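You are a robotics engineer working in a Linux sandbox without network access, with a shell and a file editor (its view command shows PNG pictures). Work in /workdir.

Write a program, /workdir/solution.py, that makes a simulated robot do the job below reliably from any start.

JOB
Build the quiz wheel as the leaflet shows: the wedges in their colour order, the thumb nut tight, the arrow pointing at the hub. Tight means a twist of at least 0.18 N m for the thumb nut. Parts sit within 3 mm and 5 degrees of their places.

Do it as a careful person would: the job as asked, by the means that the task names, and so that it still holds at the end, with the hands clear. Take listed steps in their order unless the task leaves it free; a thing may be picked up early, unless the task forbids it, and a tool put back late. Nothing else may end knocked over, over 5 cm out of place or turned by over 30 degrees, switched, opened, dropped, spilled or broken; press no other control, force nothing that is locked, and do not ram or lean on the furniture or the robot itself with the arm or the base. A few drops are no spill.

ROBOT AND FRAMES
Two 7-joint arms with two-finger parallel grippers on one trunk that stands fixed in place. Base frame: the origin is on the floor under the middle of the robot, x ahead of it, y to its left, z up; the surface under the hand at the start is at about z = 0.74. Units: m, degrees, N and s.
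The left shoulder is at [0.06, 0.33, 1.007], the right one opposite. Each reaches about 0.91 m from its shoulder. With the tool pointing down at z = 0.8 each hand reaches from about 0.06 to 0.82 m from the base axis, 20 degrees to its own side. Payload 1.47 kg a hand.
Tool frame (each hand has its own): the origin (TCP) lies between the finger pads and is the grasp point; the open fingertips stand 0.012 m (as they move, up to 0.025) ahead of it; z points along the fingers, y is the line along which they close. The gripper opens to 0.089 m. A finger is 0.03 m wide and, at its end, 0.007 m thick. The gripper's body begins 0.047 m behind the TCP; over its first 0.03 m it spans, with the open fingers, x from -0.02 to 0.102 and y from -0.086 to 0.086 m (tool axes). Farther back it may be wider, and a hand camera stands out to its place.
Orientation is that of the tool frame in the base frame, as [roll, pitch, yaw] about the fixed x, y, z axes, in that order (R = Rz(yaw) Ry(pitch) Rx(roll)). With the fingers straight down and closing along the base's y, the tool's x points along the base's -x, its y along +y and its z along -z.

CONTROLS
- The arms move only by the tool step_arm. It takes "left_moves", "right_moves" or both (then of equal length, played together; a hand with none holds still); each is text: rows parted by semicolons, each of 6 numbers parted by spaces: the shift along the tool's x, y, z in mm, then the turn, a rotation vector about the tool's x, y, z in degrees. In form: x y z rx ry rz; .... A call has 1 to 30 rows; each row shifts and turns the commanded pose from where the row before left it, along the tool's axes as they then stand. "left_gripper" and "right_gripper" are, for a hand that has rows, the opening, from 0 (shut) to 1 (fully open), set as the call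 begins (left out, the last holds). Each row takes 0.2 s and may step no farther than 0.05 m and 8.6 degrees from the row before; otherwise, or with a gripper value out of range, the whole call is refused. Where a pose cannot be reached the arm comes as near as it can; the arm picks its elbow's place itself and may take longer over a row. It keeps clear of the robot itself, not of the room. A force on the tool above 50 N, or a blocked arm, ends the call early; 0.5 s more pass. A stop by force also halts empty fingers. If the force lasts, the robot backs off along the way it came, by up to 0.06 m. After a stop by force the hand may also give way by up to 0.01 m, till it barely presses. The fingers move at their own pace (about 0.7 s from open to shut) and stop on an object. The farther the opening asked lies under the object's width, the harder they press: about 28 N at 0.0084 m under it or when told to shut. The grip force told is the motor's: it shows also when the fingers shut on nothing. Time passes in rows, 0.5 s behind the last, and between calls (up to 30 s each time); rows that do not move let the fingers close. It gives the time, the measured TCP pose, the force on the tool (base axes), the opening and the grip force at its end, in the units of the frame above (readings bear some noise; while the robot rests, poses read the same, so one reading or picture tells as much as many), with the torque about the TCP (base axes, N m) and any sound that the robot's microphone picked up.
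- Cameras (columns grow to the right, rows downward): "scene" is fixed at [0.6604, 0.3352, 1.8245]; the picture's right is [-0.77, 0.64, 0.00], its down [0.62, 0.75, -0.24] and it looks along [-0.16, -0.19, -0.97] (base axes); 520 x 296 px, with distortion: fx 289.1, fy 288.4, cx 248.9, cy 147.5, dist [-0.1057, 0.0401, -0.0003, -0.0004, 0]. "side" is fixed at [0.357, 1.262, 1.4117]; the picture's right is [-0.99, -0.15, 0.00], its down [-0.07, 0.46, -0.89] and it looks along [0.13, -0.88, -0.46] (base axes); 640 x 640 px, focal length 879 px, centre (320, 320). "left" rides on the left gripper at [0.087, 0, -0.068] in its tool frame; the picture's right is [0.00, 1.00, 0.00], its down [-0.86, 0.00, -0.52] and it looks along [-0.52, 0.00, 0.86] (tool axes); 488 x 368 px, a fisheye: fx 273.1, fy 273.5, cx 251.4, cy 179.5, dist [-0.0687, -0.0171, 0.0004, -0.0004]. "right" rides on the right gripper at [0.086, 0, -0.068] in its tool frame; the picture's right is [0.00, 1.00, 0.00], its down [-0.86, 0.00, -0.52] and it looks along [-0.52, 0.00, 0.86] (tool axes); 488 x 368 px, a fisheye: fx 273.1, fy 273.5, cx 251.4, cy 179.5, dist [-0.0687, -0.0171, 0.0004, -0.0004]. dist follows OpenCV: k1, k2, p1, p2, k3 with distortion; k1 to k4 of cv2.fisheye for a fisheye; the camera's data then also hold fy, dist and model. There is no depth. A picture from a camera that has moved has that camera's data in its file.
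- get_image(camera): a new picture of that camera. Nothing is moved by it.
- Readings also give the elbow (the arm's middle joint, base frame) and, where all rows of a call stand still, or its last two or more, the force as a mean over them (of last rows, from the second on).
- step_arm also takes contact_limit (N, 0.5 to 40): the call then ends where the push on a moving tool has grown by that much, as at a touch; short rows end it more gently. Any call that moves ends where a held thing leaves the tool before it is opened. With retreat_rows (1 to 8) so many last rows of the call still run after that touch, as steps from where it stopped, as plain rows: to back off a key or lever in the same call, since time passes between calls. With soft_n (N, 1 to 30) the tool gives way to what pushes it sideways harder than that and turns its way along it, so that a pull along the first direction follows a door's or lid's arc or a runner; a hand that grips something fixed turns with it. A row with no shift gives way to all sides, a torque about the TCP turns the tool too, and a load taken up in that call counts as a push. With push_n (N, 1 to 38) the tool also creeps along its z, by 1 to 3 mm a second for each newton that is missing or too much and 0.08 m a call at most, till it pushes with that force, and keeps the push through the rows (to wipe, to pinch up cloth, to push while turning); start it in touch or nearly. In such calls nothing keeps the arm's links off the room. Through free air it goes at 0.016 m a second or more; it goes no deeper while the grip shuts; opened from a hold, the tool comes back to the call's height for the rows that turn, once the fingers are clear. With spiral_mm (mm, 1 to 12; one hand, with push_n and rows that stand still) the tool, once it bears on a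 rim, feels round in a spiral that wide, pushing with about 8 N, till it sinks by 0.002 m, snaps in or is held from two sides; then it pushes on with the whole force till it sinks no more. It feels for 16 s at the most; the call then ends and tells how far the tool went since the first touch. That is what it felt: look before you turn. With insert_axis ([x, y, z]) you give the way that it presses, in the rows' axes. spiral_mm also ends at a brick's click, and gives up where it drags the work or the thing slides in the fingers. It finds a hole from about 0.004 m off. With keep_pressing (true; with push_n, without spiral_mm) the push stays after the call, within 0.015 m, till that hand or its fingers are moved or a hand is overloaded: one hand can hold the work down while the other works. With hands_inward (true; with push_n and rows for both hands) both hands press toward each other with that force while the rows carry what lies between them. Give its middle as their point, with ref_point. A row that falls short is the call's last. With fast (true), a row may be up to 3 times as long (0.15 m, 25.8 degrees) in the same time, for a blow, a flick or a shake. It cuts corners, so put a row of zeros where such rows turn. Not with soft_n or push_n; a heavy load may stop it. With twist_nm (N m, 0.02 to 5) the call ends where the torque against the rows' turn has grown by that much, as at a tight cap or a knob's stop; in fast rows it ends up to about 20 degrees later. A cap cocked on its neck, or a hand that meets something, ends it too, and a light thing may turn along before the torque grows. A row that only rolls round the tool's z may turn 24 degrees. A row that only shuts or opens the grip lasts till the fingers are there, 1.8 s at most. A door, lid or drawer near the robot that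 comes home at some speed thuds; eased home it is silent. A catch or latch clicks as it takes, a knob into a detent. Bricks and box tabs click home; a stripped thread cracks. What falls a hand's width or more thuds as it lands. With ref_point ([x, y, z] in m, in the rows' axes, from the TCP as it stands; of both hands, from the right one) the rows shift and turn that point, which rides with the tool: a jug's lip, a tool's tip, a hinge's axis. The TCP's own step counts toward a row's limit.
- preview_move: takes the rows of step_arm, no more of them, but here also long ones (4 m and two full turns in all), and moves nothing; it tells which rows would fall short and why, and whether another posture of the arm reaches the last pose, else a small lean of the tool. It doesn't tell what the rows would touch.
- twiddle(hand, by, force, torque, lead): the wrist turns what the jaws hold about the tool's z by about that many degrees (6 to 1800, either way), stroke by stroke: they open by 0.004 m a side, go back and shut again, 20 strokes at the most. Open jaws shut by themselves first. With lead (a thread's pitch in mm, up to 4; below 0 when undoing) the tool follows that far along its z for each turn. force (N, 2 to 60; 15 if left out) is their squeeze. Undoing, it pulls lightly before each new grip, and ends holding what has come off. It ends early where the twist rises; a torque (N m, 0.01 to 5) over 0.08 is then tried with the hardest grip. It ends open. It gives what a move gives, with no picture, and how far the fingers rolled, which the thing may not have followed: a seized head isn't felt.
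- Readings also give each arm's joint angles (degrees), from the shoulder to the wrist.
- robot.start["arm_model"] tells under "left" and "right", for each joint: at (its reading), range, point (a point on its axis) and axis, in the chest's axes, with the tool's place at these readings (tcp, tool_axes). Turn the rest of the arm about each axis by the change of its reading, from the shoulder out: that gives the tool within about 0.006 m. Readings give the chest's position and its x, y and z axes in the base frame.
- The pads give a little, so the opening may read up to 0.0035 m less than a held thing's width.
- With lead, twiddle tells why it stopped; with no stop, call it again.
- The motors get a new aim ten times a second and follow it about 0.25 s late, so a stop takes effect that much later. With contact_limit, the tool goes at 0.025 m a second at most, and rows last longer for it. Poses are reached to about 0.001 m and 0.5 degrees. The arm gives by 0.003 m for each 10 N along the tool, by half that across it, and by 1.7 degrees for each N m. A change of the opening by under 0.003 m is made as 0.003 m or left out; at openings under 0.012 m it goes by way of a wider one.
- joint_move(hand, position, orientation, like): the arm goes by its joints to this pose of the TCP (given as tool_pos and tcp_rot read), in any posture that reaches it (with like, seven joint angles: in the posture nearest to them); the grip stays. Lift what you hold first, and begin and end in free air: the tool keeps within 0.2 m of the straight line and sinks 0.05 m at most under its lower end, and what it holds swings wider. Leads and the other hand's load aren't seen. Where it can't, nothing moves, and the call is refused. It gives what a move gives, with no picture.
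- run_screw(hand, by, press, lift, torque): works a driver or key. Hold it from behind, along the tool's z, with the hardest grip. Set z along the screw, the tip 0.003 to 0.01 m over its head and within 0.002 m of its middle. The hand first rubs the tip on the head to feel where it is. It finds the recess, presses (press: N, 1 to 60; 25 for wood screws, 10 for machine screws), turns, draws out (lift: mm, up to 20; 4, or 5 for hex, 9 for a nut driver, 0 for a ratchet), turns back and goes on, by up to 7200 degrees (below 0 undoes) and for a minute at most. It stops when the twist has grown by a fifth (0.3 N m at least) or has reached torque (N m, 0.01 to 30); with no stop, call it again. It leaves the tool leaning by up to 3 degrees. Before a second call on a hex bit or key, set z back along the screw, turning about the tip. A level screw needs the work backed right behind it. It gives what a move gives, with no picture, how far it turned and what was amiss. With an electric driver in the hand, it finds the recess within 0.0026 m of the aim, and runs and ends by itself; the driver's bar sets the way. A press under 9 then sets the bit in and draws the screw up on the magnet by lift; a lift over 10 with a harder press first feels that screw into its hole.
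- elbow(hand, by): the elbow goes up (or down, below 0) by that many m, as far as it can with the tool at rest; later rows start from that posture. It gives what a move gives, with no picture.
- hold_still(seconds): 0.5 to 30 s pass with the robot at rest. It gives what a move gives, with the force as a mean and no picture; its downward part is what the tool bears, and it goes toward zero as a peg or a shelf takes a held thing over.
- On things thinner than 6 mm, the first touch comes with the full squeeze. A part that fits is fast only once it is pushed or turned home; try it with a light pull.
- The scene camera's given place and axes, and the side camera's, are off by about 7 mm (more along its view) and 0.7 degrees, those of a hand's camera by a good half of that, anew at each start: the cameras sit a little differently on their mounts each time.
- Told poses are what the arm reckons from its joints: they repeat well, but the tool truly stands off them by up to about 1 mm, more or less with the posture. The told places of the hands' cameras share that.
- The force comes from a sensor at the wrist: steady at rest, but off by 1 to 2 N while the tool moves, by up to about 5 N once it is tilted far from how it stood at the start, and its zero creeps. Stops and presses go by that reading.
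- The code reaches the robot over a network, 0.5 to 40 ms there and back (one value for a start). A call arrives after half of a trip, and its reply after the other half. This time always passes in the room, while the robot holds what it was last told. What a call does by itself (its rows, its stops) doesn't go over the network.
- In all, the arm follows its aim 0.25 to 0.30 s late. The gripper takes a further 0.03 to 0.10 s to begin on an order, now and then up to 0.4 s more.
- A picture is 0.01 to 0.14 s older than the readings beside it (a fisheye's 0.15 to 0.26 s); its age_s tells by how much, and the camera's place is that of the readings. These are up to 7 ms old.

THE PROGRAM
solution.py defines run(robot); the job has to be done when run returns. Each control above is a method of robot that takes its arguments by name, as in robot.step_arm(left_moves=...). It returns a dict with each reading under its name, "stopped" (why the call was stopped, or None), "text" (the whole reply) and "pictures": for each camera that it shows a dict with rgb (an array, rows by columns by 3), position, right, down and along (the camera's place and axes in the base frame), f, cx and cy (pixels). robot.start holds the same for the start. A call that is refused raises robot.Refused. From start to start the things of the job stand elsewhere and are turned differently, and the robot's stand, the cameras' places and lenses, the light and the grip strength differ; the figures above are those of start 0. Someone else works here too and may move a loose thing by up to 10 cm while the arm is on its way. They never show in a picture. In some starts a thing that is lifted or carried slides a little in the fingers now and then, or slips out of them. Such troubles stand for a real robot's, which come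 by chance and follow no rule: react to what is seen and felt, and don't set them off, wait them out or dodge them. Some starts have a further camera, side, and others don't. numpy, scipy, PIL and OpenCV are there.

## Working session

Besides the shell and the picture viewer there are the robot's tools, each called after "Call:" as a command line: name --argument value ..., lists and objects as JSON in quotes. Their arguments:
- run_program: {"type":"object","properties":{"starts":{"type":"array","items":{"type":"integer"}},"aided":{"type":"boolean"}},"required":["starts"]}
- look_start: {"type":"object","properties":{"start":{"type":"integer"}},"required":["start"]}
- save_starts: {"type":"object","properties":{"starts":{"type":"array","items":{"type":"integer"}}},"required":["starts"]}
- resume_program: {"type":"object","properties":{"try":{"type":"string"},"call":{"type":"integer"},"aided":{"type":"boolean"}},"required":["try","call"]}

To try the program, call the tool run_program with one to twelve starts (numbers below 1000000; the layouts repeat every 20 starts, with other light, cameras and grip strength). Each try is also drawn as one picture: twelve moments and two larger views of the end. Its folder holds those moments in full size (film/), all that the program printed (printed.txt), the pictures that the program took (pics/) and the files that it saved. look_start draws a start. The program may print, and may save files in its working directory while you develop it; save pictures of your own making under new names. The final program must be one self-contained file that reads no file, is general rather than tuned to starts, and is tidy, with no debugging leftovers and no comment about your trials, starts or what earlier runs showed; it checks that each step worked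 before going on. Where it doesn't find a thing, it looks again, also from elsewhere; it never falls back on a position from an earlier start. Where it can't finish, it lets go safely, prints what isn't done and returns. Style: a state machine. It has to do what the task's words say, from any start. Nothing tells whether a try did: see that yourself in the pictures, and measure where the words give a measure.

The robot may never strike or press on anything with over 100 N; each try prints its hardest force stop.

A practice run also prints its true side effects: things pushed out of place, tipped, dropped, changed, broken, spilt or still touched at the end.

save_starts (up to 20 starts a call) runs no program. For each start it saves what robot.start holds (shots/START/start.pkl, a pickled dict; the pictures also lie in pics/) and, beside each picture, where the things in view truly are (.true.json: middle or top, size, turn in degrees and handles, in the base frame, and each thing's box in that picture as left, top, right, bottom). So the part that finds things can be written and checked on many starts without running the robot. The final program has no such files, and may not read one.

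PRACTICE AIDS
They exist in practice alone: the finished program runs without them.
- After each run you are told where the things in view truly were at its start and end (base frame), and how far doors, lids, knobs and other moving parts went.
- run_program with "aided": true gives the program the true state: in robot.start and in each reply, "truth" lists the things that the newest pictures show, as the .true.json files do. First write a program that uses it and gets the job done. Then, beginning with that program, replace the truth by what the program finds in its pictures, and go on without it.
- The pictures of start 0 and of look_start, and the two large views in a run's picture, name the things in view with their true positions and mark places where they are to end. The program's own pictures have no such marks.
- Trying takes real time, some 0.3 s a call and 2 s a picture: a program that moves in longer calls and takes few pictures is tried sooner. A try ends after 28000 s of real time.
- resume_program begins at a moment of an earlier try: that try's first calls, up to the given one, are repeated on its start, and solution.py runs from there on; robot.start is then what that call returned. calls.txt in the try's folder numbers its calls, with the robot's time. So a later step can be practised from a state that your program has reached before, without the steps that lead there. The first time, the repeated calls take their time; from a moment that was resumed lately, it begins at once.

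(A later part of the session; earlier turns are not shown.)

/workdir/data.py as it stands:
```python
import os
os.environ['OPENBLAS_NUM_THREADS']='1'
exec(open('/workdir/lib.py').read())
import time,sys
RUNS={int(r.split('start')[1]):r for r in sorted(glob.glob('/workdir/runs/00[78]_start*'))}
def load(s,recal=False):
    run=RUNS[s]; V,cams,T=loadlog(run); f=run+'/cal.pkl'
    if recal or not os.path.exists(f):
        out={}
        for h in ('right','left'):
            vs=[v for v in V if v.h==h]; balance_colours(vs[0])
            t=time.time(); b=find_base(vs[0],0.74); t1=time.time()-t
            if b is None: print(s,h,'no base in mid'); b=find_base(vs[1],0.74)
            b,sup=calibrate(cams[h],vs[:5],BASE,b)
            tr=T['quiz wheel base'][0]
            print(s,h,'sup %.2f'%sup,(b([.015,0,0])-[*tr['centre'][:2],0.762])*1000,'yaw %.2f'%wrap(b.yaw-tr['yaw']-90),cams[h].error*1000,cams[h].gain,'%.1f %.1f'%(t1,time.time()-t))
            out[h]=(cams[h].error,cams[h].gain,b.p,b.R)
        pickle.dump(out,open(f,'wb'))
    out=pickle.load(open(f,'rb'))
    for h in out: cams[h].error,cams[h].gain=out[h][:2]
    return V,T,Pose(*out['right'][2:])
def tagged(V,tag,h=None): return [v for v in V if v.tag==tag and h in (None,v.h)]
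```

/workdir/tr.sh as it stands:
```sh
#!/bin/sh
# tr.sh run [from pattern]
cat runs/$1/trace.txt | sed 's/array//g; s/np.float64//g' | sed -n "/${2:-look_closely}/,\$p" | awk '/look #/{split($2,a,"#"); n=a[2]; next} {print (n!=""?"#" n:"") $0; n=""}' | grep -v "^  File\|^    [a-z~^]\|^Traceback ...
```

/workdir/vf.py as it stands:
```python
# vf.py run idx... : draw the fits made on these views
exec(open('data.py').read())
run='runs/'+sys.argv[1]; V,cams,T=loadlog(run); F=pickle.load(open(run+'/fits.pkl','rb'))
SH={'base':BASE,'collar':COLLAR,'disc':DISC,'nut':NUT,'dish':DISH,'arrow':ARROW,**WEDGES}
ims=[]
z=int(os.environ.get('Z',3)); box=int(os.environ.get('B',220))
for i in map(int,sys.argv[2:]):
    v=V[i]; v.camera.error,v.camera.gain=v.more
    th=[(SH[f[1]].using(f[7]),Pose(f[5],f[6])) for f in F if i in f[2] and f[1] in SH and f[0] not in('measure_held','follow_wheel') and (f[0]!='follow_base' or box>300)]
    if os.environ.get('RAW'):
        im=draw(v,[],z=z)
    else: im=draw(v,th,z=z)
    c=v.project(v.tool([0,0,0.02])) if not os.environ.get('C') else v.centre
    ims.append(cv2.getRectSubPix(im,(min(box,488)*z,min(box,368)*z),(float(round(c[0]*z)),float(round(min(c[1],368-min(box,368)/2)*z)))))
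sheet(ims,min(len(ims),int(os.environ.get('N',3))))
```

Call:
run_program --starts '[100,102,104,105,107,108,110,112,113,115,116,119]' --aided true

```text
start 100: the program ran to its end; ended at 1236 s after 670 calls; force stops 0; side effects: none; picture: runs/018_start100/film.png
truly, at the start (base frame, m): quiz wheel base middle [0.564, 0.042, 0.782], turned -88.0 degrees; bearing collar middle [0.557, -0.099, 0.758], turned -115.0 degrees; wheel dish middle [0.62, -0.242, 0.767], turned 89.0 degrees; blue wedge middle [0.657, 0.338, 0.761], turned -92.0 degrees; yellow wedge middle [0.685, 0.195, 0.761], turned 22.0 degrees; red wedge middle [0.462, 0.238, 0.761], turned -98.0 degrees; green wedge middle [0.462, 0.338, 0.761], turned -84.0 degrees; blue wedge middle [0.56, 0.338, 0.761], turned -99.0 degrees; yellow wedge middle [0.559, 0.238, 0.761], turned -93.0 degrees; red wedge middle [0.607, 0.499, 0.76], turned -64.0 degrees; green wedge middle [0.453, 0.481, 0.761], turned 46.0 degrees; hub disc middle [0.621, -0.087, 0.756], turned -79.0 degrees; arrow pointer middle [0.431, -0.375, 0.755], turned -56.0 degrees; thumb nut middle [0.483, -0.322, 0.76], turned -40.0 degrees; wedge board middle [0.56, 0.338, 0.744], turned -90.0 degrees; wheel parts board middle [0.58, -0.241, 0.758], turned -91.0 degrees
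truly, at the end (base frame, m): quiz wheel base middle [0.563, 0.043, 0.782], turned -88.0 degrees; bearing collar middle [0.548, 0.042, 0.768], turned -76.0 degrees; wheel dish middle [0.548, 0.042, 0.789], turned 107.0 degrees; blue wedge middle [0.49, 0.044, 0.792], turned 88.0 degrees; yellow wedge middle [0.509, 0.084, 0.792], turned 44.0 degrees; red wedge middle [0.545, -0.016, 0.792], turned 177.0 degrees; green wedge middle [0.505, 0.003, 0.792], turned 133.0 degrees; blue wedge middle [0.607, 0.039, 0.792], turned -92.0 degrees; yellow wedge middle [0.587, -0.002, 0.792], turned -138.0 degrees; red wedge middle [0.55, 0.1, 0.792], turned -1.0 degrees; green wedge middle [0.59, 0.082, 0.792], turned -46.0 degrees; hub disc middle [0.549, 0.042, 0.81], turned 37.0 degrees; arrow pointer middle [0.652, 0.046, 0.781], turned -88.0 degrees; thumb nut middle [0.548, 0.042, 0.822], turned -70.0 degrees; wedge board middle [0.56, 0.338, 0.744], turned -90.0 degrees; wheel parts board middle [0.58, -0.241, 0.758], turned -91.0 degrees
Setback while trying to lay the wedges in their colour order: the red wedge does not go into the dish.
Setback while trying to lay the wedges in their colour order: the red wedge does not go into the dish.
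Setback while trying to lay the wedges in their colour order: the red wedge does not go into the dish.
Setback while trying to check the finished wheel: left hand: the arm fell short.
The wheel is built.

start 102: the program ran to its end; ended at 1640 s after 925 calls; force stops 0; side effects: none; picture: runs/018_start102/film.png
truly, at the start (base frame, m): quiz wheel base middle [0.529, -0.085, 0.782], turned -94.0 degrees; bearing collar middle [0.538, -0.241, 0.758], turned 85.0 degrees; wheel dish middle [0.543, -0.38, 0.767], turned 94.0 degrees; blue wedge middle [0.606, 0.178, 0.761], turned -93.0 degrees; yellow wedge middle [0.604, 0.078, 0.761], turned -92.0 degrees; red wedge middle [0.368, 0.085, 0.761], turned 91.0 degrees; green wedge middle [0.41, 0.182, 0.761], turned -85.0 degrees; blue wedge middle [0.508, 0.18, 0.761], turned -100.0 degrees; yellow wedge middle [0.506, 0.08, 0.761], turned -94.0 degrees; red wedge middle [0.511, 0.316, 0.761], turned 169.0 degrees; green wedge middle [0.4, 0.359, 0.753], turned -63.0 degrees; hub disc middle [0.383, -0.352, 0.756], turned 94.0 degrees; arrow pointer middle [0.406, -0.231, 0.749], turned 94.0 degrees; thumb nut middle [0.388, -0.422, 0.76], turned 94.0 degrees; wedge board middle [0.508, 0.18, 0.744], turned -91.0 degrees; wheel parts board middle [0.504, -0.383, 0.758], turned -86.0 degrees
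truly, at the end (base frame, m): quiz wheel base middle [0.517, -0.085, 0.782], turned -90.0 degrees; bearing collar middle [0.502, -0.085, 0.768], turned -156.0 degrees; wheel dish middle [0.502, -0.085, 0.789], turned 132.0 degrees; blue wedge middle [0.446, -0.087, 0.792], turned 92.0 degrees; yellow wedge middle [0.463, -0.044, 0.792], turned 44.0 degrees; red wedge middle [0.504, -0.027, 0.792], turned -1.0 degrees; green wedge middle [0.544, -0.044, 0.792], turned -45.0 degrees; blue wedge middle [0.56, -0.085, 0.792], turned -90.0 degrees; yellow wedge middle [0.544, -0.126, 0.792], turned -135.0 degrees; red wedge middle [0.503, -0.143, 0.792], turned -179.0 degrees; green wedge middle [0.462, -0.127, 0.792], turned 136.0 degrees; hub disc middle [0.502, -0.084, 0.81], turned 104.0 degrees; arrow pointer middle [0.606, -0.086, 0.781], turned -90.0 degrees; thumb nut middle [0.502, -0.085, 0.822], turned 145.0 degrees; wheel parts board middle [0.503, -0.383, 0.758], turned -86.0 degrees; wedge board middle [0.509, 0.18, 0.744], turned -91.0 degrees
Setback while trying to put the collar on the axle: the fingers missed the collar.
Setback while trying to put the collar on the axle: something is in the fingers' way at the collar.
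Setback while trying to put the collar on the axle: the collar is not seated.
Setback while trying to lay the wedges in their colour order: the red wedge is not in its place.
Setback while trying to lay the wedges in their colour order: the blue wedge slipped out of the fingers.
Setback while trying to lay the wedges in their colour order: the red wedge slipped out of the fingers.
Setback while trying to lay the wedges in their colour order: left hand: the arm fell short.
Setback while trying to lay the wedges in their colour order: the blue wedge does not go into the dish.
Setback while trying to lay the wedges in their colour order: the blue wedge slipped out of the fingers.
Setback while trying to lay the wedges in their colour order: the blue wedge does not go into the dish.
Setback while trying to stand the arrow in its socket: the arrow had to be moved before it can be gripped well.
Setback while trying to check the finished wheel: left hand: the arm fell short.
The wheel is built.

start 104: the program ran to its end; ended at 1130 s after 609 calls; force stops 0; side effects: none; picture: runs/018_start104/film.png
truly, at the start (base frame, m): quiz wheel base middle [0.57, -0.005, 0.782], turned -87.0 degrees; bearing collar middle [0.531, -0.151, 0.758], turned -130.0 degrees; wheel dish middle [0.65, -0.292, 0.767], turned 90.0 degrees; blue wedge middle [0.733, 0.28, 0.761], turned -179.0 degrees; yellow wedge middle [0.712, 0.188, 0.761], turned -91.0 degrees; red wedge middle [0.501, 0.158, 0.761], turned 90.0 degrees; green wedge middle [0.517, 0.29, 0.761], turned -85.0 degrees; blue wedge middle [0.615, 0.289, 0.761], turned -100.0 degrees; yellow wedge middle [0.62, 0.151, 0.761], turned 171.0 degrees; red wedge middle [0.599, 0.463, 0.758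], turned 173.0 degrees; green wedge middle [0.473, 0.412, 0.761], turned -7.0 degrees; hub disc middle [0.457, -0.248, 0.755], turned 40.0 degrees; arrow pointer middle [0.475, -0.431, 0.766], turned 125.0 degrees; thumb nut middle [0.479, -0.321, 0.761], turned 11.0 degrees; wedge board middle [0.616, 0.289, 0.744], turned -91.0 degrees; wheel parts board middle [0.61, -0.292, 0.758], turned -90.0 degrees
truly, at the end (base frame, m): quiz wheel base middle [0.57, -0.005, 0.782], turned -87.0 degrees; bearing collar middle [0.555, -0.006, 0.768], turned -90.0 degrees; wheel dish middle [0.555, -0.006, 0.789], turned 132.0 degrees; blue wedge middle [0.612, -0.011, 0.792], turned -94.0 degrees; yellow wedge middle [0.592, -0.05, 0.792], turned -139.0 degrees; red wedge middle [0.558, 0.051, 0.792], turned -2.0 degrees; green wedge middle [0.51, -0.043, 0.792], turned 131.0 degrees; blue wedge middle [0.497, -0.002, 0.792], turned 86.0 degrees; yellow wedge middle [0.516, 0.038, 0.792], turned 42.0 degrees; red wedge middle [0.55, -0.063, 0.792], turned 176.0 degrees; green wedge middle [0.598, 0.032, 0.792], turned -47.0 degrees; hub disc middle [0.555, -0.006, 0.81], turned 37.0 degrees; arrow pointer middle [0.659, -0.001, 0.782], turned -87.0 degrees; thumb nut middle [0.555, -0.006, 0.822], turned 17.0 degrees; wheel parts board middle [0.61, -0.292, 0.758], turned -90.0 degrees; wedge board middle [0.616, 0.289, 0.744], turned -91.0 degrees
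Setback while trying to lay the wedges in their colour order: the red wedge slipped out of the fingers.
Setback while trying to check the finished wheel: right hand: the arm fell short.
The wheel is built.

start 105: the program ran to its end; ended at 1103 s after 596 calls; force stops 0; side effects: none; picture: runs/018_start105/film.png
truly, at the start (base frame, m): quiz wheel base middle [0.477, -0.014, 0.782], turned -96.0 degrees; bearing collar middle [0.304, -0.186, 0.754], turned 162.0 degrees; wheel dish middle [0.503, -0.284, 0.767], turned 92.0 degrees; blue wedge middle [0.591, 0.28, 0.761], turned 60.0 degrees; yellow wedge middle [0.543, 0.183, 0.761], turned -92.0 degrees; red wedge middle [0.331, 0.151, 0.761], turned 22.0 degrees; green wedge middle [0.349, 0.286, 0.761], turned -86.0 degrees; blue wedge middle [0.472, 0.285, 0.761], turned 64.0 degrees; yellow wedge middle [0.445, 0.185, 0.761], turned -94.0 degrees; red wedge middle [0.468, 0.422, 0.761], turned 53.0 degrees; green wedge middle [0.322, 0.446, 0.76], turned -60.0 degrees; hub disc middle [0.344, -0.248, 0.756], turned 92.0 degrees; arrow pointer middle [0.282, -0.382, 0.746], turned -124.0 degrees; thumb nut middle [0.317, -0.323, 0.76], turned 90.0 degrees; wedge board middle [0.448, 0.284, 0.744], turned -91.0 degrees; wheel parts board middle [0.463, -0.285, 0.758], turned -88.0 degrees
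truly, at the end (base frame, m): quiz wheel base middle [0.477, -0.014, 0.782], turned -95.0 degrees; bearing collar middle [0.462, -0.013, 0.768], turned 174.0 degrees; wheel dish middle [0.462, -0.013, 0.789], turned 120.0 degrees; blue wedge middle [0.405, 0.003, 0.792], turned 75.0 degrees; yellow wedge middle [0.432, 0.037, 0.792], turned 30.0 degrees; red wedge middle [0.445, -0.068, 0.792], turned 165.0 degrees; green wedge middle [0.511, 0.017, 0.792], turned -58.0 degrees; blue wedge middle [0.515, -0.03, 0.792], turned -105.0 degrees; yellow wedge middle [0.488, -0.064, 0.792], turned -150.0 degrees; red wedge middle [0.476, 0.043, 0.792], turned -13.0 degrees; green wedge middle [0.411, -0.041, 0.792], turned 120.0 degrees; hub disc middle [0.462, -0.012, 0.81], turned 166.0 degrees; arrow pointer middle [0.565, -0.023, 0.782], turned -95.0 degrees; thumb nut middle [0.462, -0.013, 0.822], turned 111.0 degrees; wedge board middle [0.448, 0.284, 0.744], turned -91.0 degrees; wheel parts board middle [0.463, -0.285, 0.758], turned -88.0 degrees
The wheel is built.

start 107: the program ran to its end; ended at 1190 s after 661 calls; force stops 0; side effects: none; picture: runs/018_start107/film.png
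truly, at the start (base frame, m): quiz wheel base middle [0.539, 0.005, 0.782], turned -87.0 degrees; bearing collar middle [0.398, -0.155, 0.754], turned -87.0 degrees; wheel dish middle [0.599, -0.281, 0.767], turned 92.0 degrees; blue wedge middle [0.652, 0.268, 0.761], turned -97.0 degrees; yellow wedge middle [0.667, 0.161, 0.761], turned -115.0 degrees; red wedge middle [0.448, 0.186, 0.761], turned -104.0 degrees; green wedge middle [0.457, 0.286, 0.761], turned -90.0 degrees; blue wedge middle [0.555, 0.277, 0.761], turned -105.0 degrees; yellow wedge middle [0.545, 0.177, 0.761], turned -98.0 degrees; red wedge middle [0.585, 0.389, 0.761], turned 143.0 degrees; green wedge middle [0.473, 0.479, 0.753], turned -165.0 degrees; hub disc middle [0.402, -0.233, 0.755], turned 131.0 degrees; arrow pointer middle [0.444, -0.384, 0.791], turned -178.0 degrees; thumb nut middle [0.416, -0.303, 0.76], turned -73.0 degrees; wheel parts board middle [0.559, -0.283, 0.758], turned -88.0 degrees; wedge board middle [0.555, 0.277, 0.744], turned -95.0 degrees
truly, at the end (base frame, m): quiz wheel base middle [0.536, 0.001, 0.782], turned -87.0 degrees; bearing collar middle [0.521, 0.0, 0.768], turned -74.0 degrees; wheel dish middle [0.521, 0.001, 0.789], turned 133.0 degrees; blue wedge middle [0.464, 0.01, 0.792], turned 82.0 degrees; yellow wedge middle [0.557, -0.045, 0.792], turned -142.0 degrees; red wedge middle [0.515, -0.056, 0.792], turned 174.0 degrees; green wedge middle [0.567, 0.036, 0.792], turned -51.0 degrees; blue wedge middle [0.578, -0.007, 0.792], turned -97.0 degrees; yellow wedge middle [0.487, 0.047, 0.792], turned 37.0 degrees; red wedge middle [0.53, 0.058, 0.792], turned -7.0 degrees; green wedge middle [0.474, -0.033, 0.792], turned 126.0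 degrees; hub disc middle [0.521, 0.001, 0.81], turned 142.0 degrees; arrow pointer middle [0.625, 0.005, 0.781], turned -87.0 degrees; thumb nut middle [0.521, 0.0, 0.822], turned -52.0 degrees; wheel parts board middle [0.559, -0.283, 0.758], turned -88.0 degrees; wedge board middle [0.555, 0.277, 0.744], turned -95.0 degrees
Setback while trying to lay the wedges in their colour order: the red wedge does not lie flat in the dish.
Setback while trying to lay the wedges in their colour order: the red wedge does not lie flat in the dish.
Setback while trying to lay the wedges in their colour order: the yellow wedge does not lie flat in the dish.
The wheel is built.

start 108: the program ran to its end; ended at 1282 s after 680 calls; force stops 0; side effects: wheel pointer is still touched; picture: runs/018_start108/film.png
truly, at the start (base frame, m): quiz wheel base middle [0.587, 0.067, 0.782], turned -87.0 degrees; bearing collar middle [0.569, -0.096, 0.758], turned 134.0 degrees; wheel dish middle [0.65, -0.242, 0.767], turned 90.0 degrees; blue wedge middle [0.707, 0.338, 0.761], turned -92.0 degrees; yellow wedge middle [0.707, 0.238, 0.761], turned -91.0 degrees; red wedge middle [0.456, 0.221, 0.76], turned 168.0 degrees; green wedge middle [0.512, 0.338, 0.761], turned -84.0 degrees; blue wedge middle [0.61, 0.338, 0.761], turned -99.0 degrees; yellow wedge middle [0.609, 0.238, 0.761], turned -93.0 degrees; red wedge middle [0.648, 0.463, 0.761], turned -138.0 degrees; green wedge middle [0.487, 0.531, 0.753], turned 164.0 degrees; hub disc middle [0.492, -0.202, 0.756], turned 90.0 degrees; arrow pointer middle [0.491, -0.081, 0.753], turned -58.0 degrees; thumb nut middle [0.492, -0.272, 0.76], turned 90.0 degrees; wedge board middle [0.61,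 0.338, 0.744], turned -90.0 degrees; wheel parts board middle [0.61, -0.242, 0.758], turned -90.0 degrees
truly, at the end (base frame, m): quiz wheel base middle [0.587, 0.067, 0.782], turned -87.0 degrees; bearing collar middle [0.573, 0.066, 0.768], turned -164.0 degrees; wheel dish middle [0.573, 0.066, 0.789], turned 113.0 degrees; blue wedge middle [0.63, 0.062, 0.792], turned -93.0 degrees; yellow wedge middle [0.611, 0.023, 0.792], turned -138.0 degrees; red wedge middle [0.578, 0.123, 0.792], turned -4.0 degrees; green wedge middle [0.617, 0.104, 0.792], turned -48.0 degrees; blue wedge middle [0.515, 0.071, 0.792], turned 85.0 degrees; yellow wedge middle [0.536, 0.109, 0.792], turned 40.0 degrees; red wedge middle [0.568, 0.008, 0.792], turned 176.0 degrees; green wedge middle [0.528, 0.03, 0.792], turned 130.0 degrees; hub disc middle [0.573, 0.066, 0.81], turned 72.0 degrees; arrow pointer middle [0.527, -0.207, 0.78], turned 20.0 degrees; thumb nut middle [0.572, 0.066, 0.822], turned 105.0 degrees; wheel parts board middle [0.61, -0.242, 0.758], turned -90.0 degrees; wedge board middle [0.61, 0.338, 0.744], turned -90.0 degrees
Setback while trying to lay the wedges in their colour order: the green wedge slipped out of the fingers.
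Setback while trying to start the thumb nut on its thread: the nut slipped out of the fingers.
Setback while trying to start the thumb nut on its thread: the nut is not where it was.
Setback while trying to stand the arrow in its socket: the arrow is not where it was.
Setback while trying to stand the arrow in its socket: the arrow is not where it was.
Setback while trying to stand the arrow in its socket: the arrow is not where it was.
Setback while trying to stand the arrow in its socket: something is in the right hand's way.
Setback while trying to stand the arrow in its socket: the arrow is not where it was.
Setback while trying to stand the arrow in its socket: the arrow is not where it was.
The right hand could not withdraw: something is in the right hand's way.
Not done: stand the arrow in its socket; check the finished wheel

start 110: the program ran to its end; ended at 1189 s after 638 calls; force stops 0; side effects: none; picture: runs/018_start110/film.png
truly, at the start (base frame, m): quiz wheel base middle [0.435, 0.031, 0.782], turned -90.0 degrees; bearing collar middle [0.321, -0.109, 0.758], turned -87.0 degrees; wheel dish middle [0.45, -0.251, 0.767], turned 88.0 degrees; blue wedge middle [0.511, 0.332, 0.761], turned -91.0 degrees; yellow wedge middle [0.532, 0.207, 0.761], turned 144.0 degrees; red wedge middle [0.316, 0.229, 0.761], turned -97.0 degrees; green wedge middle [0.315, 0.329, 0.761], turned -84.0 degrees; blue wedge middle [0.413, 0.33, 0.761], turned -98.0 degrees; yellow wedge middle [0.414, 0.23, 0.761], turned -92.0 degrees; red wedge middle [0.437, 0.554, 0.753], turned -96.0 degrees; green wedge middle [0.278, 0.481, 0.761], turned 133.0 degrees; hub disc middle [0.43, -0.096, 0.756], turned 5.0 degrees; arrow pointer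 middle [0.246, -0.307, 0.753], turned 9.0 degrees; thumb nut middle [0.311, -0.221, 0.76], turned 102.0 degrees; wedge board middle [0.413, 0.33, 0.744], turned -89.0 degrees; wheel parts board middle [0.41, -0.25, 0.758], turned -92.0 degrees
truly, at the end (base frame, m): quiz wheel base middle [0.434, 0.032, 0.782], turned -90.0 degrees; bearing collar middle [0.419, 0.032, 0.768], turned -65.0 degrees; wheel dish middle [0.419, 0.032, 0.789], turned 129.0 degrees; blue wedge middle [0.362, 0.034, 0.792], turned 88.0 degrees; yellow wedge middle [0.381, 0.074, 0.792], turned 43.0 degrees; red wedge middle [0.422, 0.089, 0.792], turned -1.0 degrees; green wedge middle [0.462, 0.072, 0.792], turned -46.0 degrees; blue wedge middle [0.478, 0.03, 0.792], turned -92.0 degrees; yellow wedge middle [0.459, -0.011, 0.792], turned -137.0 degrees; red wedge middle [0.417, -0.026, 0.792], turned 178.0 degrees; green wedge middle [0.376, -0.007, 0.792], turned 132.0 degrees; hub disc middle [0.419, 0.033, 0.81], turned 146.0 degrees; arrow pointer middle [0.523, 0.032, 0.781], turned -90.0 degrees; thumb nut middle [0.419, 0.032, 0.822], turned 161.0 degrees; wedge board middle [0.413, 0.33, 0.744], turned -89.0 degrees; wheel parts board middle [0.41, -0.25, 0.758], turned -92.0 degrees
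Setback while trying to lay the wedges in their colour order: the red wedge is not where it was.
Setback while trying to lay the wedges in their colour order: the red wedge is not in its place.
Setback while trying to put the hub disc on: the base is not where it was.
The wheel is built.

start 112: the program ran to its end; ended at 1164 s after 627 calls; force stops 0; side effects: none; picture: runs/018_start112/film.png
truly, at the start (base frame, m): quiz wheel base middle [0.376, -0.06, 0.782], turned -85.0 degrees; bearing collar middle [0.271, -0.217, 0.758], turned -139.0 degrees; wheel dish middle [0.453, -0.345, 0.767], turned 87.0 degrees; blue wedge middle [0.507, 0.238, 0.761], turned -92.0 degrees; yellow wedge middle [0.511, 0.12, 0.761], turned -23.0 degrees; red wedge middle [0.31, 0.118, 0.761], turned -9.0 degrees; green wedge middle [0.311, 0.238, 0.761], turned -84.0 degrees; blue wedge middle [0.409, 0.238, 0.761], turned -99.0 degrees; yellow wedge middle [0.409, 0.138, 0.761], turned -93.0 degrees; red wedge middle [0.434, 0.439, 0.753], turned 177.0 degrees; green wedge middle [0.287, 0.366, 0.761], turned -109.0 degrees; hub disc middle [0.298, -0.297, 0.756], turned 87.0 degrees; arrow pointer middle [0.253, -0.458, 0.753], turned -88.0 degrees; thumb nut middle [0.316, -0.396, 0.76], turned 167.0 degrees; quiz wheel leaflet middle [0.735, -0.05, 0.873], turned -92.0 degrees; wedge board middle [0.41, 0.238, 0.744], turned -90.0 degrees
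truly, at the end (base frame, m): quiz wheel base middle [0.376, -0.061, 0.782], turned -85.0 degrees; bearing collar middle [0.361, -0.063, 0.768], turned -93.0 degrees; wheel dish middle [0.361, -0.062, 0.789], turned 131.0 degrees; blue wedge middle [0.303, -0.064, 0.792], turned 92.0 degrees; yellow wedge middle [0.403, -0.102, 0.792], turned -133.0 degrees; red wedge middle [0.358, -0.005, 0.792], turned 3.0 degrees; green wedge middle [0.32, -0.104, 0.792], turned 136.0 degrees; blue wedge middle [0.419, -0.06, 0.792], turned -87.0 degrees; yellow wedge middle [0.318, -0.023, 0.792], turned 47.0 degrees; red wedge middle [0.362, -0.12, 0.792], turned -179.0 degrees; green wedge middle [0.4, -0.02, 0.792], turned -42.0 degrees; hub disc middle [0.361, -0.063, 0.81], turned 54.0 degrees; arrow pointer middle [0.464, -0.054, 0.781], turned -85.0 degrees; thumb nut middle [0.361, -0.063, 0.822], turned -153.0 degrees; wheel parts board middle [0.413, -0.343, 0.758], turned -93.0 degrees; wedge board middle [0.41, 0.238, 0.744], turned -90.0 degrees
Setback while trying to lay the wedges in their colour order: the red wedge is not where it was.
The wheel is built.

start 113: the program ran to its end; ended at 1099 s after 594 calls; force stops 0; side effects: none; picture: runs/018_start113/film.png
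truly, at the start (base frame, m): quiz wheel base middle [0.415, 0.048, 0.782], turned -90.0 degrees; bearing collar middle [0.304, -0.109, 0.758], turned -116.0 degrees; wheel dish middle [0.459, -0.245, 0.767], turned 88.0 degrees; blue wedge middle [0.517, 0.316, 0.761], turned -84.0 degrees; yellow wedge middle [0.5, 0.2, 0.761], turned 163.0 degrees; red wedge middle [0.293, 0.242, 0.761], turned -101.0 degrees; green wedge middle [0.298, 0.342, 0.761], turned -87.0 degrees; blue wedge middle [0.396, 0.337, 0.761], turned -102.0 degrees; yellow wedge middle [0.391, 0.237, 0.761], turned -95.0 degrees; red wedge middle [0.458, 0.496, 0.759], turned -92.0 degrees; green wedge middle [0.296, 0.471, 0.761], turned 13.0 degrees; hub disc middle [0.303, -0.199, 0.756], turned 88.0 degrees; arrow pointer middle [0.429, -0.091, 0.753], turned 175.0 degrees; thumb nut middle [0.316, -0.26, 0.76], turned 141.0 degrees; wedge board middle [0.396, 0.337, 0.744], turned -93.0 degrees; wheel parts board middle [0.419, -0.244, 0.758], turned -92.0 degrees
truly, at the end (base frame, m): quiz wheel base middle [0.415, 0.048, 0.782], turned -90.0 degrees; bearing collar middle [0.399, 0.048, 0.768], turned -138.0 degrees; wheel dish middle [0.4, 0.049, 0.789], turned 128.0 degrees; blue wedge middle [0.341, 0.051, 0.792], turned 88.0 degrees; yellow wedge middle [0.36, 0.09, 0.792], turned 43.0 degrees; red wedge middle [0.402, 0.106, 0.792], turned -1.0 degrees; green wedge middle [0.356, 0.01, 0.792], turned 133.0 degrees; blue wedge middle [0.458, 0.046, 0.792], turned -93.0 degrees; yellow wedge middle [0.438, 0.005, 0.792], turned -138.0 degrees; red wedge middle [0.395, -0.009, 0.792], turned 178.0 degrees; green wedge middle [0.442, 0.088, 0.792], turned -46.0 degrees;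 hub disc middle [0.4, 0.049, 0.81], turned 48.0 degrees; arrow pointer middle [0.503, 0.048, 0.781], turned -90.0 degrees; thumb nut middle [0.4, 0.048, 0.822], turned 145.0 degrees; wedge board middle [0.396, 0.337, 0.744], turned -93.0 degrees; wheel parts board middle [0.419, -0.244, 0.758], turned -92.0 degrees
Setback while trying to lay the wedges in their colour order: the red wedge is not where it was.
Setback while trying to lay the wedges in their colour order: the red wedge slipped out of the fingers.
The wheel is built.

start 115: the program ran to its end; ended at 1104 s after 596 calls; force stops 0; side effects: none; picture: runs/018_start115/film.png
truly, at the start (base frame, m): quiz wheel base middle [0.562, 0.0, 0.782], turned -92.0 degrees; bearing collar middle [0.403, -0.175, 0.754], turned 156.0 degrees; wheel dish middle [0.6, -0.292, 0.767], turned 90.0 degrees; blue wedge middle [0.657, 0.288, 0.761], turned -92.0 degrees; yellow wedge middle [0.679, 0.158, 0.761], turned -139.0 degrees; red wedge middle [0.462, 0.188, 0.761], turned -98.0 degrees; green wedge middle [0.462, 0.288, 0.761], turned -84.0 degrees; blue wedge middle [0.56, 0.288, 0.761], turned -99.0 degrees; yellow wedge middle [0.559, 0.188, 0.761], turned -93.0 degrees; red wedge middle [0.579, 0.427, 0.761], turned 0.0 degrees; green wedge middle [0.465, 0.403, 0.761], turned -20.0 degrees; hub disc middle [0.442, -0.252, 0.756], turned 90.0 degrees; arrow pointer middle [0.526, -0.146, 0.752], turned -149.0 degrees; thumb nut middle [0.442, -0.322, 0.76], turned 90.0 degrees; wedge board middle [0.56, 0.288, 0.744], turned -90.0 degrees; wheel parts board middle [0.56, -0.292, 0.758], turned -90.0 degrees
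truly, at the end (base frame, m): quiz wheel base middle [0.562, 0.001, 0.782], turned -92.0 degrees; bearing collar middle [0.547, 0.001, 0.768], turned 166.0 degrees; wheel dish middle [0.547, 0.001, 0.789], turned 125.0 degrees; blue wedge middle [0.491, 0.009, 0.792], turned 82.0 degrees; yellow wedge middle [0.582, -0.045, 0.792], turned -140.0 degrees; red wedge middle [0.54, -0.056, 0.792], turned 174.0 degrees; green wedge middle [0.502, -0.034, 0.792], turned 128.0 degrees; blue wedge middle [0.604, -0.007, 0.792], turned -95.0 degrees; yellow wedge middle [0.512, 0.047, 0.792], turned 38.0 degrees; red wedge middle [0.554, 0.059, 0.792], turned -6.0 degrees; green wedge middle [0.592, 0.038, 0.792], turned -51.0 degrees; hub disc middle [0.548, 0.001, 0.81], turned 108.0 degrees; arrow pointer middle [0.651, -0.003, 0.781], turned -92.0 degrees; thumb nut middle [0.547, 0.001, 0.822], turned 74.0 degrees; wheel parts board middle [0.56, -0.292, 0.758], turned -90.0 degrees; wedge board middle [0.56, 0.288, 0.744], turned -90.0 degrees
Setback while trying to lay the wedges in their colour order: the red wedge slipped out of the fingers.
Setback while trying to stand the arrow in its socket: left hand: the arm fell short.
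Setback while trying to check the finished wheel: left hand: the arm fell short.
The wheel is built.

start 116: the program ran to its end; ended at 1998 s after 1180 calls; force stops 0; side effects: none; picture: runs/018_start116/film.png
truly, at the start (base frame, m): quiz wheel base middle [0.379, 0.081, 0.782], turned -94.0 degrees; bearing collar middle [0.423, -0.058, 0.758], turned 83.0 degrees; wheel dish middle [0.45, -0.192, 0.767], turned 90.0 degrees; blue wedge middle [0.507, 0.388, 0.761], turned -92.0 degrees; yellow wedge middle [0.526, 0.275, 0.761], turned 43.0 degrees; red wedge middle [0.311, 0.288, 0.761], turned -98.0 degrees; green wedge middle [0.311, 0.388, 0.761], turned -84.0 degrees; blue wedge middle [0.409, 0.388, 0.761], turned -99.0 degrees; yellow wedge middle [0.409, 0.288, 0.761], turned -93.0 degrees; red wedge middle [0.416, 0.591, 0.753], turned 18.0 degrees; green wedge middle [0.268, 0.563, 0.758], turned 2.0 degrees; hub disc middle [0.253, -0.142, 0.754], turned 77.0 degrees; arrow pointer middle [0.309, -0.334, 0.753], turned 158.0 degrees; thumb nut middle [0.292, -0.222, 0.76], turned 90.0 degrees; wedge board middle [0.41, 0.388, 0.744], turned -90.0 degrees; wheel parts board middle [0.41, -0.192, 0.758], turned -90.0 degrees
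truly, at the end (base frame, m): quiz wheel base middle [0.37, 0.079, 0.782], turned -94.0 degrees; bearing collar middle [0.355, 0.08, 0.768], turned 17.0 degrees; wheel dish middle [0.355, 0.08, 0.789], turned 126.0 degrees; blue wedge middle [0.298, 0.087, 0.792], turned 84.0 degrees; yellow wedge middle [0.391, 0.036, 0.792], turned -140.0 degrees; red wedge middle [0.349, 0.022, 0.792], turned 174.0 degrees; green wedge middle [0.399, 0.118, 0.792], turned -50.0 degrees; blue wedge middle [0.413, 0.075, 0.792], turned -95.0 degrees; yellow wedge middle [0.319, 0.125, 0.792], turned 39.0 degrees; red wedge middle [0.361, 0.138, 0.792], turned -5.0 degrees; green wedge middle [0.31, 0.044, 0.792], turned 128.0 degrees; hub disc middle [0.355, 0.081, 0.81], turned 113.0 degrees; arrow pointer middle [0.458, 0.073, 0.781], turned -94.0 degrees; thumb nut middle [0.355, 0.08, 0.822], turned 91.0 degrees; wedge board middle [0.41, 0.388, 0.744], turned -90.0 degrees; wheel parts board middle [0.41, -0.192, 0.758], turned -90.0 degrees
Setback while trying to put the collar on the axle: the collar is not seated.
Setback while trying to put the collar on the axle: there is no way to grip the collar as it lies.
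Setback while trying to put the collar on the axle: the collar is nowhere in view.
Setback while trying to lay the wedges in their colour order: the red wedge slipped out of the fingers.
Setback while trying to lay the wedges in their colour order: the blue wedge does not go into the dish.
Setback while trying to lay the wedges in their colour order: the blue wedge does not go into the dish.
Setback while trying to lay the wedges in their colour order: the blue wedge slipped out of the fingers.
The wheel is built.

start 119: the program ran to its end; ended at 1082 s after 565 calls; force stops 0; side effects: none; picture: runs/018_start119/film.png
truly, at the start (base frame, m): quiz wheel base middle [0.415, -0.052, 0.782], turned -90.0 degrees; bearing collar middle [0.26, -0.235, 0.758], turned -119.0 degrees; wheel dish middle [0.44, -0.317, 0.767], turned 95.0 degrees; blue wedge middle [0.527, 0.247, 0.761], turned 33.0 degrees; yellow wedge middle [0.534, 0.105, 0.761], turned 32.0 degrees; red wedge middle [0.272, 0.126, 0.761], turned 19.0 degrees; green wedge middle [0.312, 0.238, 0.761], turned -84.0 degrees; blue wedge middle [0.41, 0.238, 0.761], turned -99.0 degrees; yellow wedge middle [0.409, 0.138, 0.761], turned -93.0 degrees; red wedge middle [0.445, 0.374, 0.761], turned -109.0 degrees; green wedge middle [0.317, 0.392, 0.761], turned 80.0 degrees; hub disc middle [0.279, -0.291, 0.756], turned 95.0 degrees; arrow pointer middle [0.264, -0.474, 0.751], turned 137.0 degrees; thumb nut middle [0.285, -0.36, 0.76], turned 95.0 degrees; wedge board middle [0.41, 0.238, 0.744], turned -90.0 degrees; wheel parts board middle [0.4, -0.321, 0.758], turned -85.0 degrees
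truly, at the end (base frame, m): quiz wheel base middle [0.415, -0.052, 0.782], turned -90.0 degrees; bearing collar middle [0.4, -0.052, 0.768], turned -118.0 degrees; wheel dish middle [0.4, -0.052, 0.789], turned 135.0 degrees; blue wedge middle [0.458, -0.054, 0.792], turned -91.0 degrees; yellow wedge middle [0.44, -0.094, 0.792], turned -136.0 degrees; red wedge middle [0.399, -0.11, 0.792], turned 179.0 degrees; green wedge middle [0.358, -0.092, 0.792], turned 133.0 degrees; blue wedge middle [0.342, -0.05, 0.792], turned 88.0 degrees; yellow wedge middle [0.361, -0.01, 0.792], turned 43.0 degrees; red wedge middle [0.402, 0.005, 0.792], turned -1.0 degrees; green wedge middle [0.442, -0.012, 0.792], turned -46.0 degrees; hub disc middle [0.401, -0.052, 0.81], turned 51.0 degrees; arrow pointer middle [0.504, -0.052, 0.781], turned -90.0 degrees; thumb nut middle [0.4, -0.052, 0.822], turned 136.0 degrees; wheel parts board middle [0.4, -0.321, 0.758], turned -85.0 degrees; wedge board middle [0.41, 0.238, 0.744], turned -90.0 degrees
The wheel is built.
```

```bash
cd /workdir; cp -r src src_018; python3 sm.py 018 | cut -c1-1000
```

```text
018_start100 ov3 lc0 COL0.7 DIS0.9 lo@red0.33 !WED:the red wedge does not go into the dish lo@red0.30 !WED:the red wedge does not go into the dish lo@red0.30 !WED:the red wedge does not go into the dish DIS1.2 pull:Y TIG8.7 r1090 r900 r63 T-0.11 TIG1.9 ARR2.0 !CHE:left hand: the arm fell short chk sup 0.71 n206 [-0.8 3.4 1.9] [ 2. -1.1 0. ]
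018_start102 ov9 lc2 !COL:the fingers missed the collar !COL:something is in the fingers' way at the collar spiral@COL COL33.2 !COL:the collar is not seated slid@COL[0.3, 0.1, 3.4][-0.0, -0.9, 0.3] COL1.9 DIS2.0 !WED:the red wedge is not in its place lo@red0.37 slid@WED[1.4, -0.1, 3.9][-0.4, -2.0, -1.8] !WED:the blue wedge slipped out of the fingers slid@WED[-0.9, -0.3, 2.2][1.1, -0.7, 7.5] !WED:the red wedge slipped out of the fingers !WED:left hand: the arm fell short !WED:the blue wedge does not go into the dish !WED:the blue wedge slipped out of the fingers !WED:the blue wedge does not go into the dish spiral@DIS DIS2.6 pull:Y TIG9.7 r1060 r900 r84 T-0.11 TIG2.2 !ARR:the arrow had to be moved before it can be gri slid@ARR[0.8, 0.3, 5.1][0.1, 2.6, 0.4] ARR4.7 !CHE:left hand: the arm fell short chk sup 0.80 n204 [-1.4 -1.3 0.8] [-0.6 -0.8 -0.1]
018_start104 ov7 lc1 COL0.2 slid@DIS[-0.3, 0.3, 4.2][0.1, -0.7, 0.0] DIS-0.2 !WED:the red wedge slipped out of the fingers DIS0.4 pull:Y TIG7.7 r1080 r900 r84 T-0.13 TIG0.5 lo@arrow0.50 slid@ARR[4.4, 0.2, 7.4][-0.2, 5.0, 0.2] ARR4.4 !CHE:right hand: the arm fell short chk sup 0.79 n204 [0.4 2.1 0.6] [ 1.6 -1.4 -0.2]
018_start105 ov7 lc0 COL-1.1 DIS-1.2 slid@WED[-2.5, -1.2, 3.6][-0.3, -3.6, 2.7] DIS-0.5 pull:Y TIG6.8 r1060 r900 r109 T-0.22 TIG-0.5 slid@ARR[-3.3, -0.2, 2.0][-0.1, -0.9, -0.2] ARR1.5 chk sup 0.75 n201 [-1.4 -1.7 0.4] [-1.6 -0.4 0.1]
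018_start107 ov4 lc0 lo@collar0.43 slid@COL[-2.8, 0.2, -1.2][0.2, -13.7, -5.4] COL0.5 spiral@DIS DIS0.4 !WED:the red wedge does not lie flat in the dish lo@red0.54 slid@WED[1.1, -0.3, 3.1][-0.2, -3.6, -1.8] !WED:the red wedge does not lie flat in the dish !WED:the yellow wedge does not lie flat in the dish DIS0.9 pull:Y TIG8.6 r1090 r900 r62 T-0.2 TIG1.6 ARR1.3 chk sup 0.73 n206 [-0.2 4.5 0.7] [ 2.7 -1.6 -0.4]
018_start108 ov4 lc0 spiral@COL COL1.2 DIS1.2 !WED:the green wedge slipped out of the fingers DIS1.9 !NUT:the nut slipped out of the fingers !NUT:the nut is not where it was pull:Y TIG8.1 r1060 r930 r84 T0.02 TIG0.9 !ARR:the arrow is not where it was !ARR:the arrow is not where it was !ARR:the arrow is not where it was !ARR:the arrow is not where it was !ARR:the arrow is not where it was
018_start110 ov5 lc1 spiral@COL COL0.3 DIS0.5 !WED:the red wedge is not where it was !WED:the red wedge is not in its place !DIS:the base is not where it was DIS0.9 pull:Y TIG8.5 r1090 r880 r85 T-0.21 TIG1.4 slid@ARR[-3.4, 0.1, 1.7][-0.1, -1.4, -0.1] ARR0.8 chk sup 0.78 n195 [-1.3 1.9 0.8] [ 1.5 -0.8 0.2]
018_start112 ov3 lc0 COL0.4 DIS0.6 slid@WED[-3.2, -1.6, 3.2][-1.6, -7.5, -1.6] !WED:the red wedge is not where it was spiral@DIS DIS1.1 pull:Y TIG8.3 r1050 r900 r108 T-0.23 TIG1.2 slid@ARR[-3.7, 0.4, 1.7][0.1, -0.8, 0.6] ARR1.3 chk sup 0.76 n204 [-0.4 -2.6 1.3] [-1.4 -1.6 0.2]
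018_start113 ov3 lc0 spiral@COL COL0.5 DIS0.4 !WED:the red wedge is not where it was !WED:the red wedge slipped out of the fingers DIS1.1 pull:Y TIG8.7 r1060 r900 r85 T-0.06 TIG1.7 ARR1.5 chk sup 0.78 n203 [0. 0.1 0.8] [ 0.2 -1.6 -0.2]
018_start115 ov5 lc0 COL0.7 DIS0.5 !WED:the red wedge slipped out of the fingers DIS1.4 pull:Y TIG8.8 r1080 r900 r63 T-0.2 TIG1.5 !ARR:left hand: the arm fell short slid@ARR[1.5, -0.1, 5.3][0.1, 3.0, 0.9] ARR5.4 !CHE:left hand: the arm fell short chk sup 0.80 n211 [-0.5 3.1 1.1] [ 1.4 -0.9 -0.2]
018_start116 ov24 lc13 spiral@COL COL31.7 !COL:the collar is not seated !COL:there is no way to grip the collar as it lies !COL:the collar is nowhere in view COL0.3 DIS0.2 !WED:the red wedge slipped out of the fingers !WED:the blue wedge does not go into the dish !WED:the blue wedge does not go into the dish !WED:the blue wedge slipped out of the fingers DIS0.7 pull:Y TIG7.9 r1050 r900 r108 T-0.21 TIG0.8 slid@ARR[-3.9, -0.4, 3.0][0.2, -0.5, -0.1] ARR0.6 chk sup 0.79 n204 [-0.3 -3.7 -0. ] [-2.5 -1.5 0.1]
018_start119 ov6 lc1 COL0.7 DIS0.6 DIS1.1 pull:Y TIG8.1 r1050 r900 r92 T-0.17 TIG1.2 ARR0.8 chk sup 0.81 n186 [0.2 2.5 0.8] [ 2.4 -1.6 0.1]
```

```bash
cd /workdir; ./tr.sh 018_start108 'STATE ARROW' 200 | grep -v "follow_" | head -44
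```

```text
STATE ARROW call 574 t 1031.6
#103  look_closely call 585 cpu 3.1 ('arrow', '[518.5 -51.9 746.7] yaw 167.9 tilt 71.0')
  plan_grip call 585 cpu 25.1 ('post', 'cost 0.5 lean 11 roll 44 open 26')
#104   fit take arrow sup 0.84 n100 moved [-0.2  0.1 -0.3] [ 1.1 -0.1  0.2]
   call 591 step_arm right {'contact_limit': 4} -> row 13 (right): touch [509.8 -69.3 773.4] F [0.2, 0.3, 0.5] T [-0.04, 0.0, -0.01] w 0.0255 t 1088.8
  take call 592 cpu 0.1 ('arrow', 0.012, ([0.3, 0. , 2.1]))
#105   fit measure_held arrow sup 0.71 n10 moved [ 0.4 -0.6  0.5] [ 0.  -0.1  0.2]
  measure_held call 597 cpu 0.0 (([0.3, 0. , 2.1]), ([0., 0., 0.]), 0.012)
#106   fit pass_over arrow sup 0.00 n103 moved [0. 0. 0.] [0. 0. 0.]
#107   fit take arrow sup 0.00 n105 moved [0. 0. 0.] [0. 0. 0.]
  take SETBACK the arrow is not where it was
SETBACK ARROW the arrow is not where it was
STATE ARROW call 609 t 1122.1
#109   fit measure_held arrow sup 0.86 n7 moved [ 0.4 -0.6  0.5] [-0.   0.   0.1]
  measure_held call 614 cpu 0.0 (([0.3, 0. , 2.1]), ([0., 0., 0.]), 0.012)
#110   fit pass_over arrow sup 0.00 n102 moved [0. 0. 0.] [0. 0. 0.]
#111   fit take arrow sup 0.00 n105 moved [0. 0. 0.] [0. 0. 0.]
  take SETBACK the arrow is not where it was
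SETBACK ARROW the arrow is not where it was
STATE ARROW call 626 t 1158.8
   call 628 joint_move left {} ->  [ 349.4  440.2 1000.3] F [-0.3, 0.4, -0.2] T [-0.06, -0.05, -0.01] w 0.0887 t 1170.4
#113   fit measure_held arrow sup 0.67 n6 moved [ 0.4 -0.7  0.5] [-0.   0.2 -0.1]
  measure_held call 632 cpu 0.0 (([0.3, 0. , 2.1]), ([0., 0., 0.]), 0.012)
#114   fit pass_over arrow sup 0.00 n103 moved [0. 0. 0.] [0. 0. 0.]
#115   fit take arrow sup 0.00 n105 moved [0. 0. 0.] [0. 0. 0.]
  take SETBACK the arrow is not where it was
SETBACK ARROW the arrow is not where it was
   call 642 step_arm right {'contact_limit': 6} -> row 14 (right): touch [ 543.2 -218.   813.3] F [0.3, 0.2, -0.2] T [-0.03, 0.02, -0.01] w 0.012 t 1197.2
STATE ARROW call 648 t 1207.9
#117   fit measure_held arrow sup 0.83 n6 moved [ 0.6 -1.4  0.9] [-0.   0.3 -0.1]
  measure_held call 653 cpu 0.0 (([0.3, 0. , 2.1]), ([0., 0., 0.]), 0.012)
#118   fit pass_over arrow sup 0.03 n117 moved [-1.7  3.7 -2.1] [-0.1 -0.1 -0. ]
#119   fit take arrow sup 0.01 n118 moved [-0.1  0.2 -0. ] [-0. -0. -0.]
  take SETBACK the arrow is not where it was
SETBACK ARROW the arrow is not where it was
STATE ARROW call 665 t 1243.5
#121   fit measure_held arrow sup 0.92 n10 moved [ 0.2 -0.2  0.2] [-0.   0.1 -0. ]
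  measure_held call 670 cpu 0.0 (([0.3, 0. , 2.1]), ([0., 0., 0.]), 0.012)
#122   fit pass_over arrow sup 0.06 n118 moved [-2.5  4.2 -2.4] [ 0.1 -0.1 -0. ]
#123   fit take arrow sup 0.01 n119 moved [-0.   0.1 -0. ] [-0. -0. -0.]
  take SETBACK the arrow is not where it was
SETBACK ARROW the arrow is not where it was
   call 680 step_arm right {'contact_limit': 6} -> row 14 (right): touch [ 543.9 -218.9  813.7] F [0.4, 0.5, -0.1] T [-0.07, 0.03, -0.02] w 0.012 t 1282.0
```

```bash
cd /workdir; B=488 Z=1 N=3 C=1 python3 vf.py 018_start108 104 105 106
```

```text
(no output)
```

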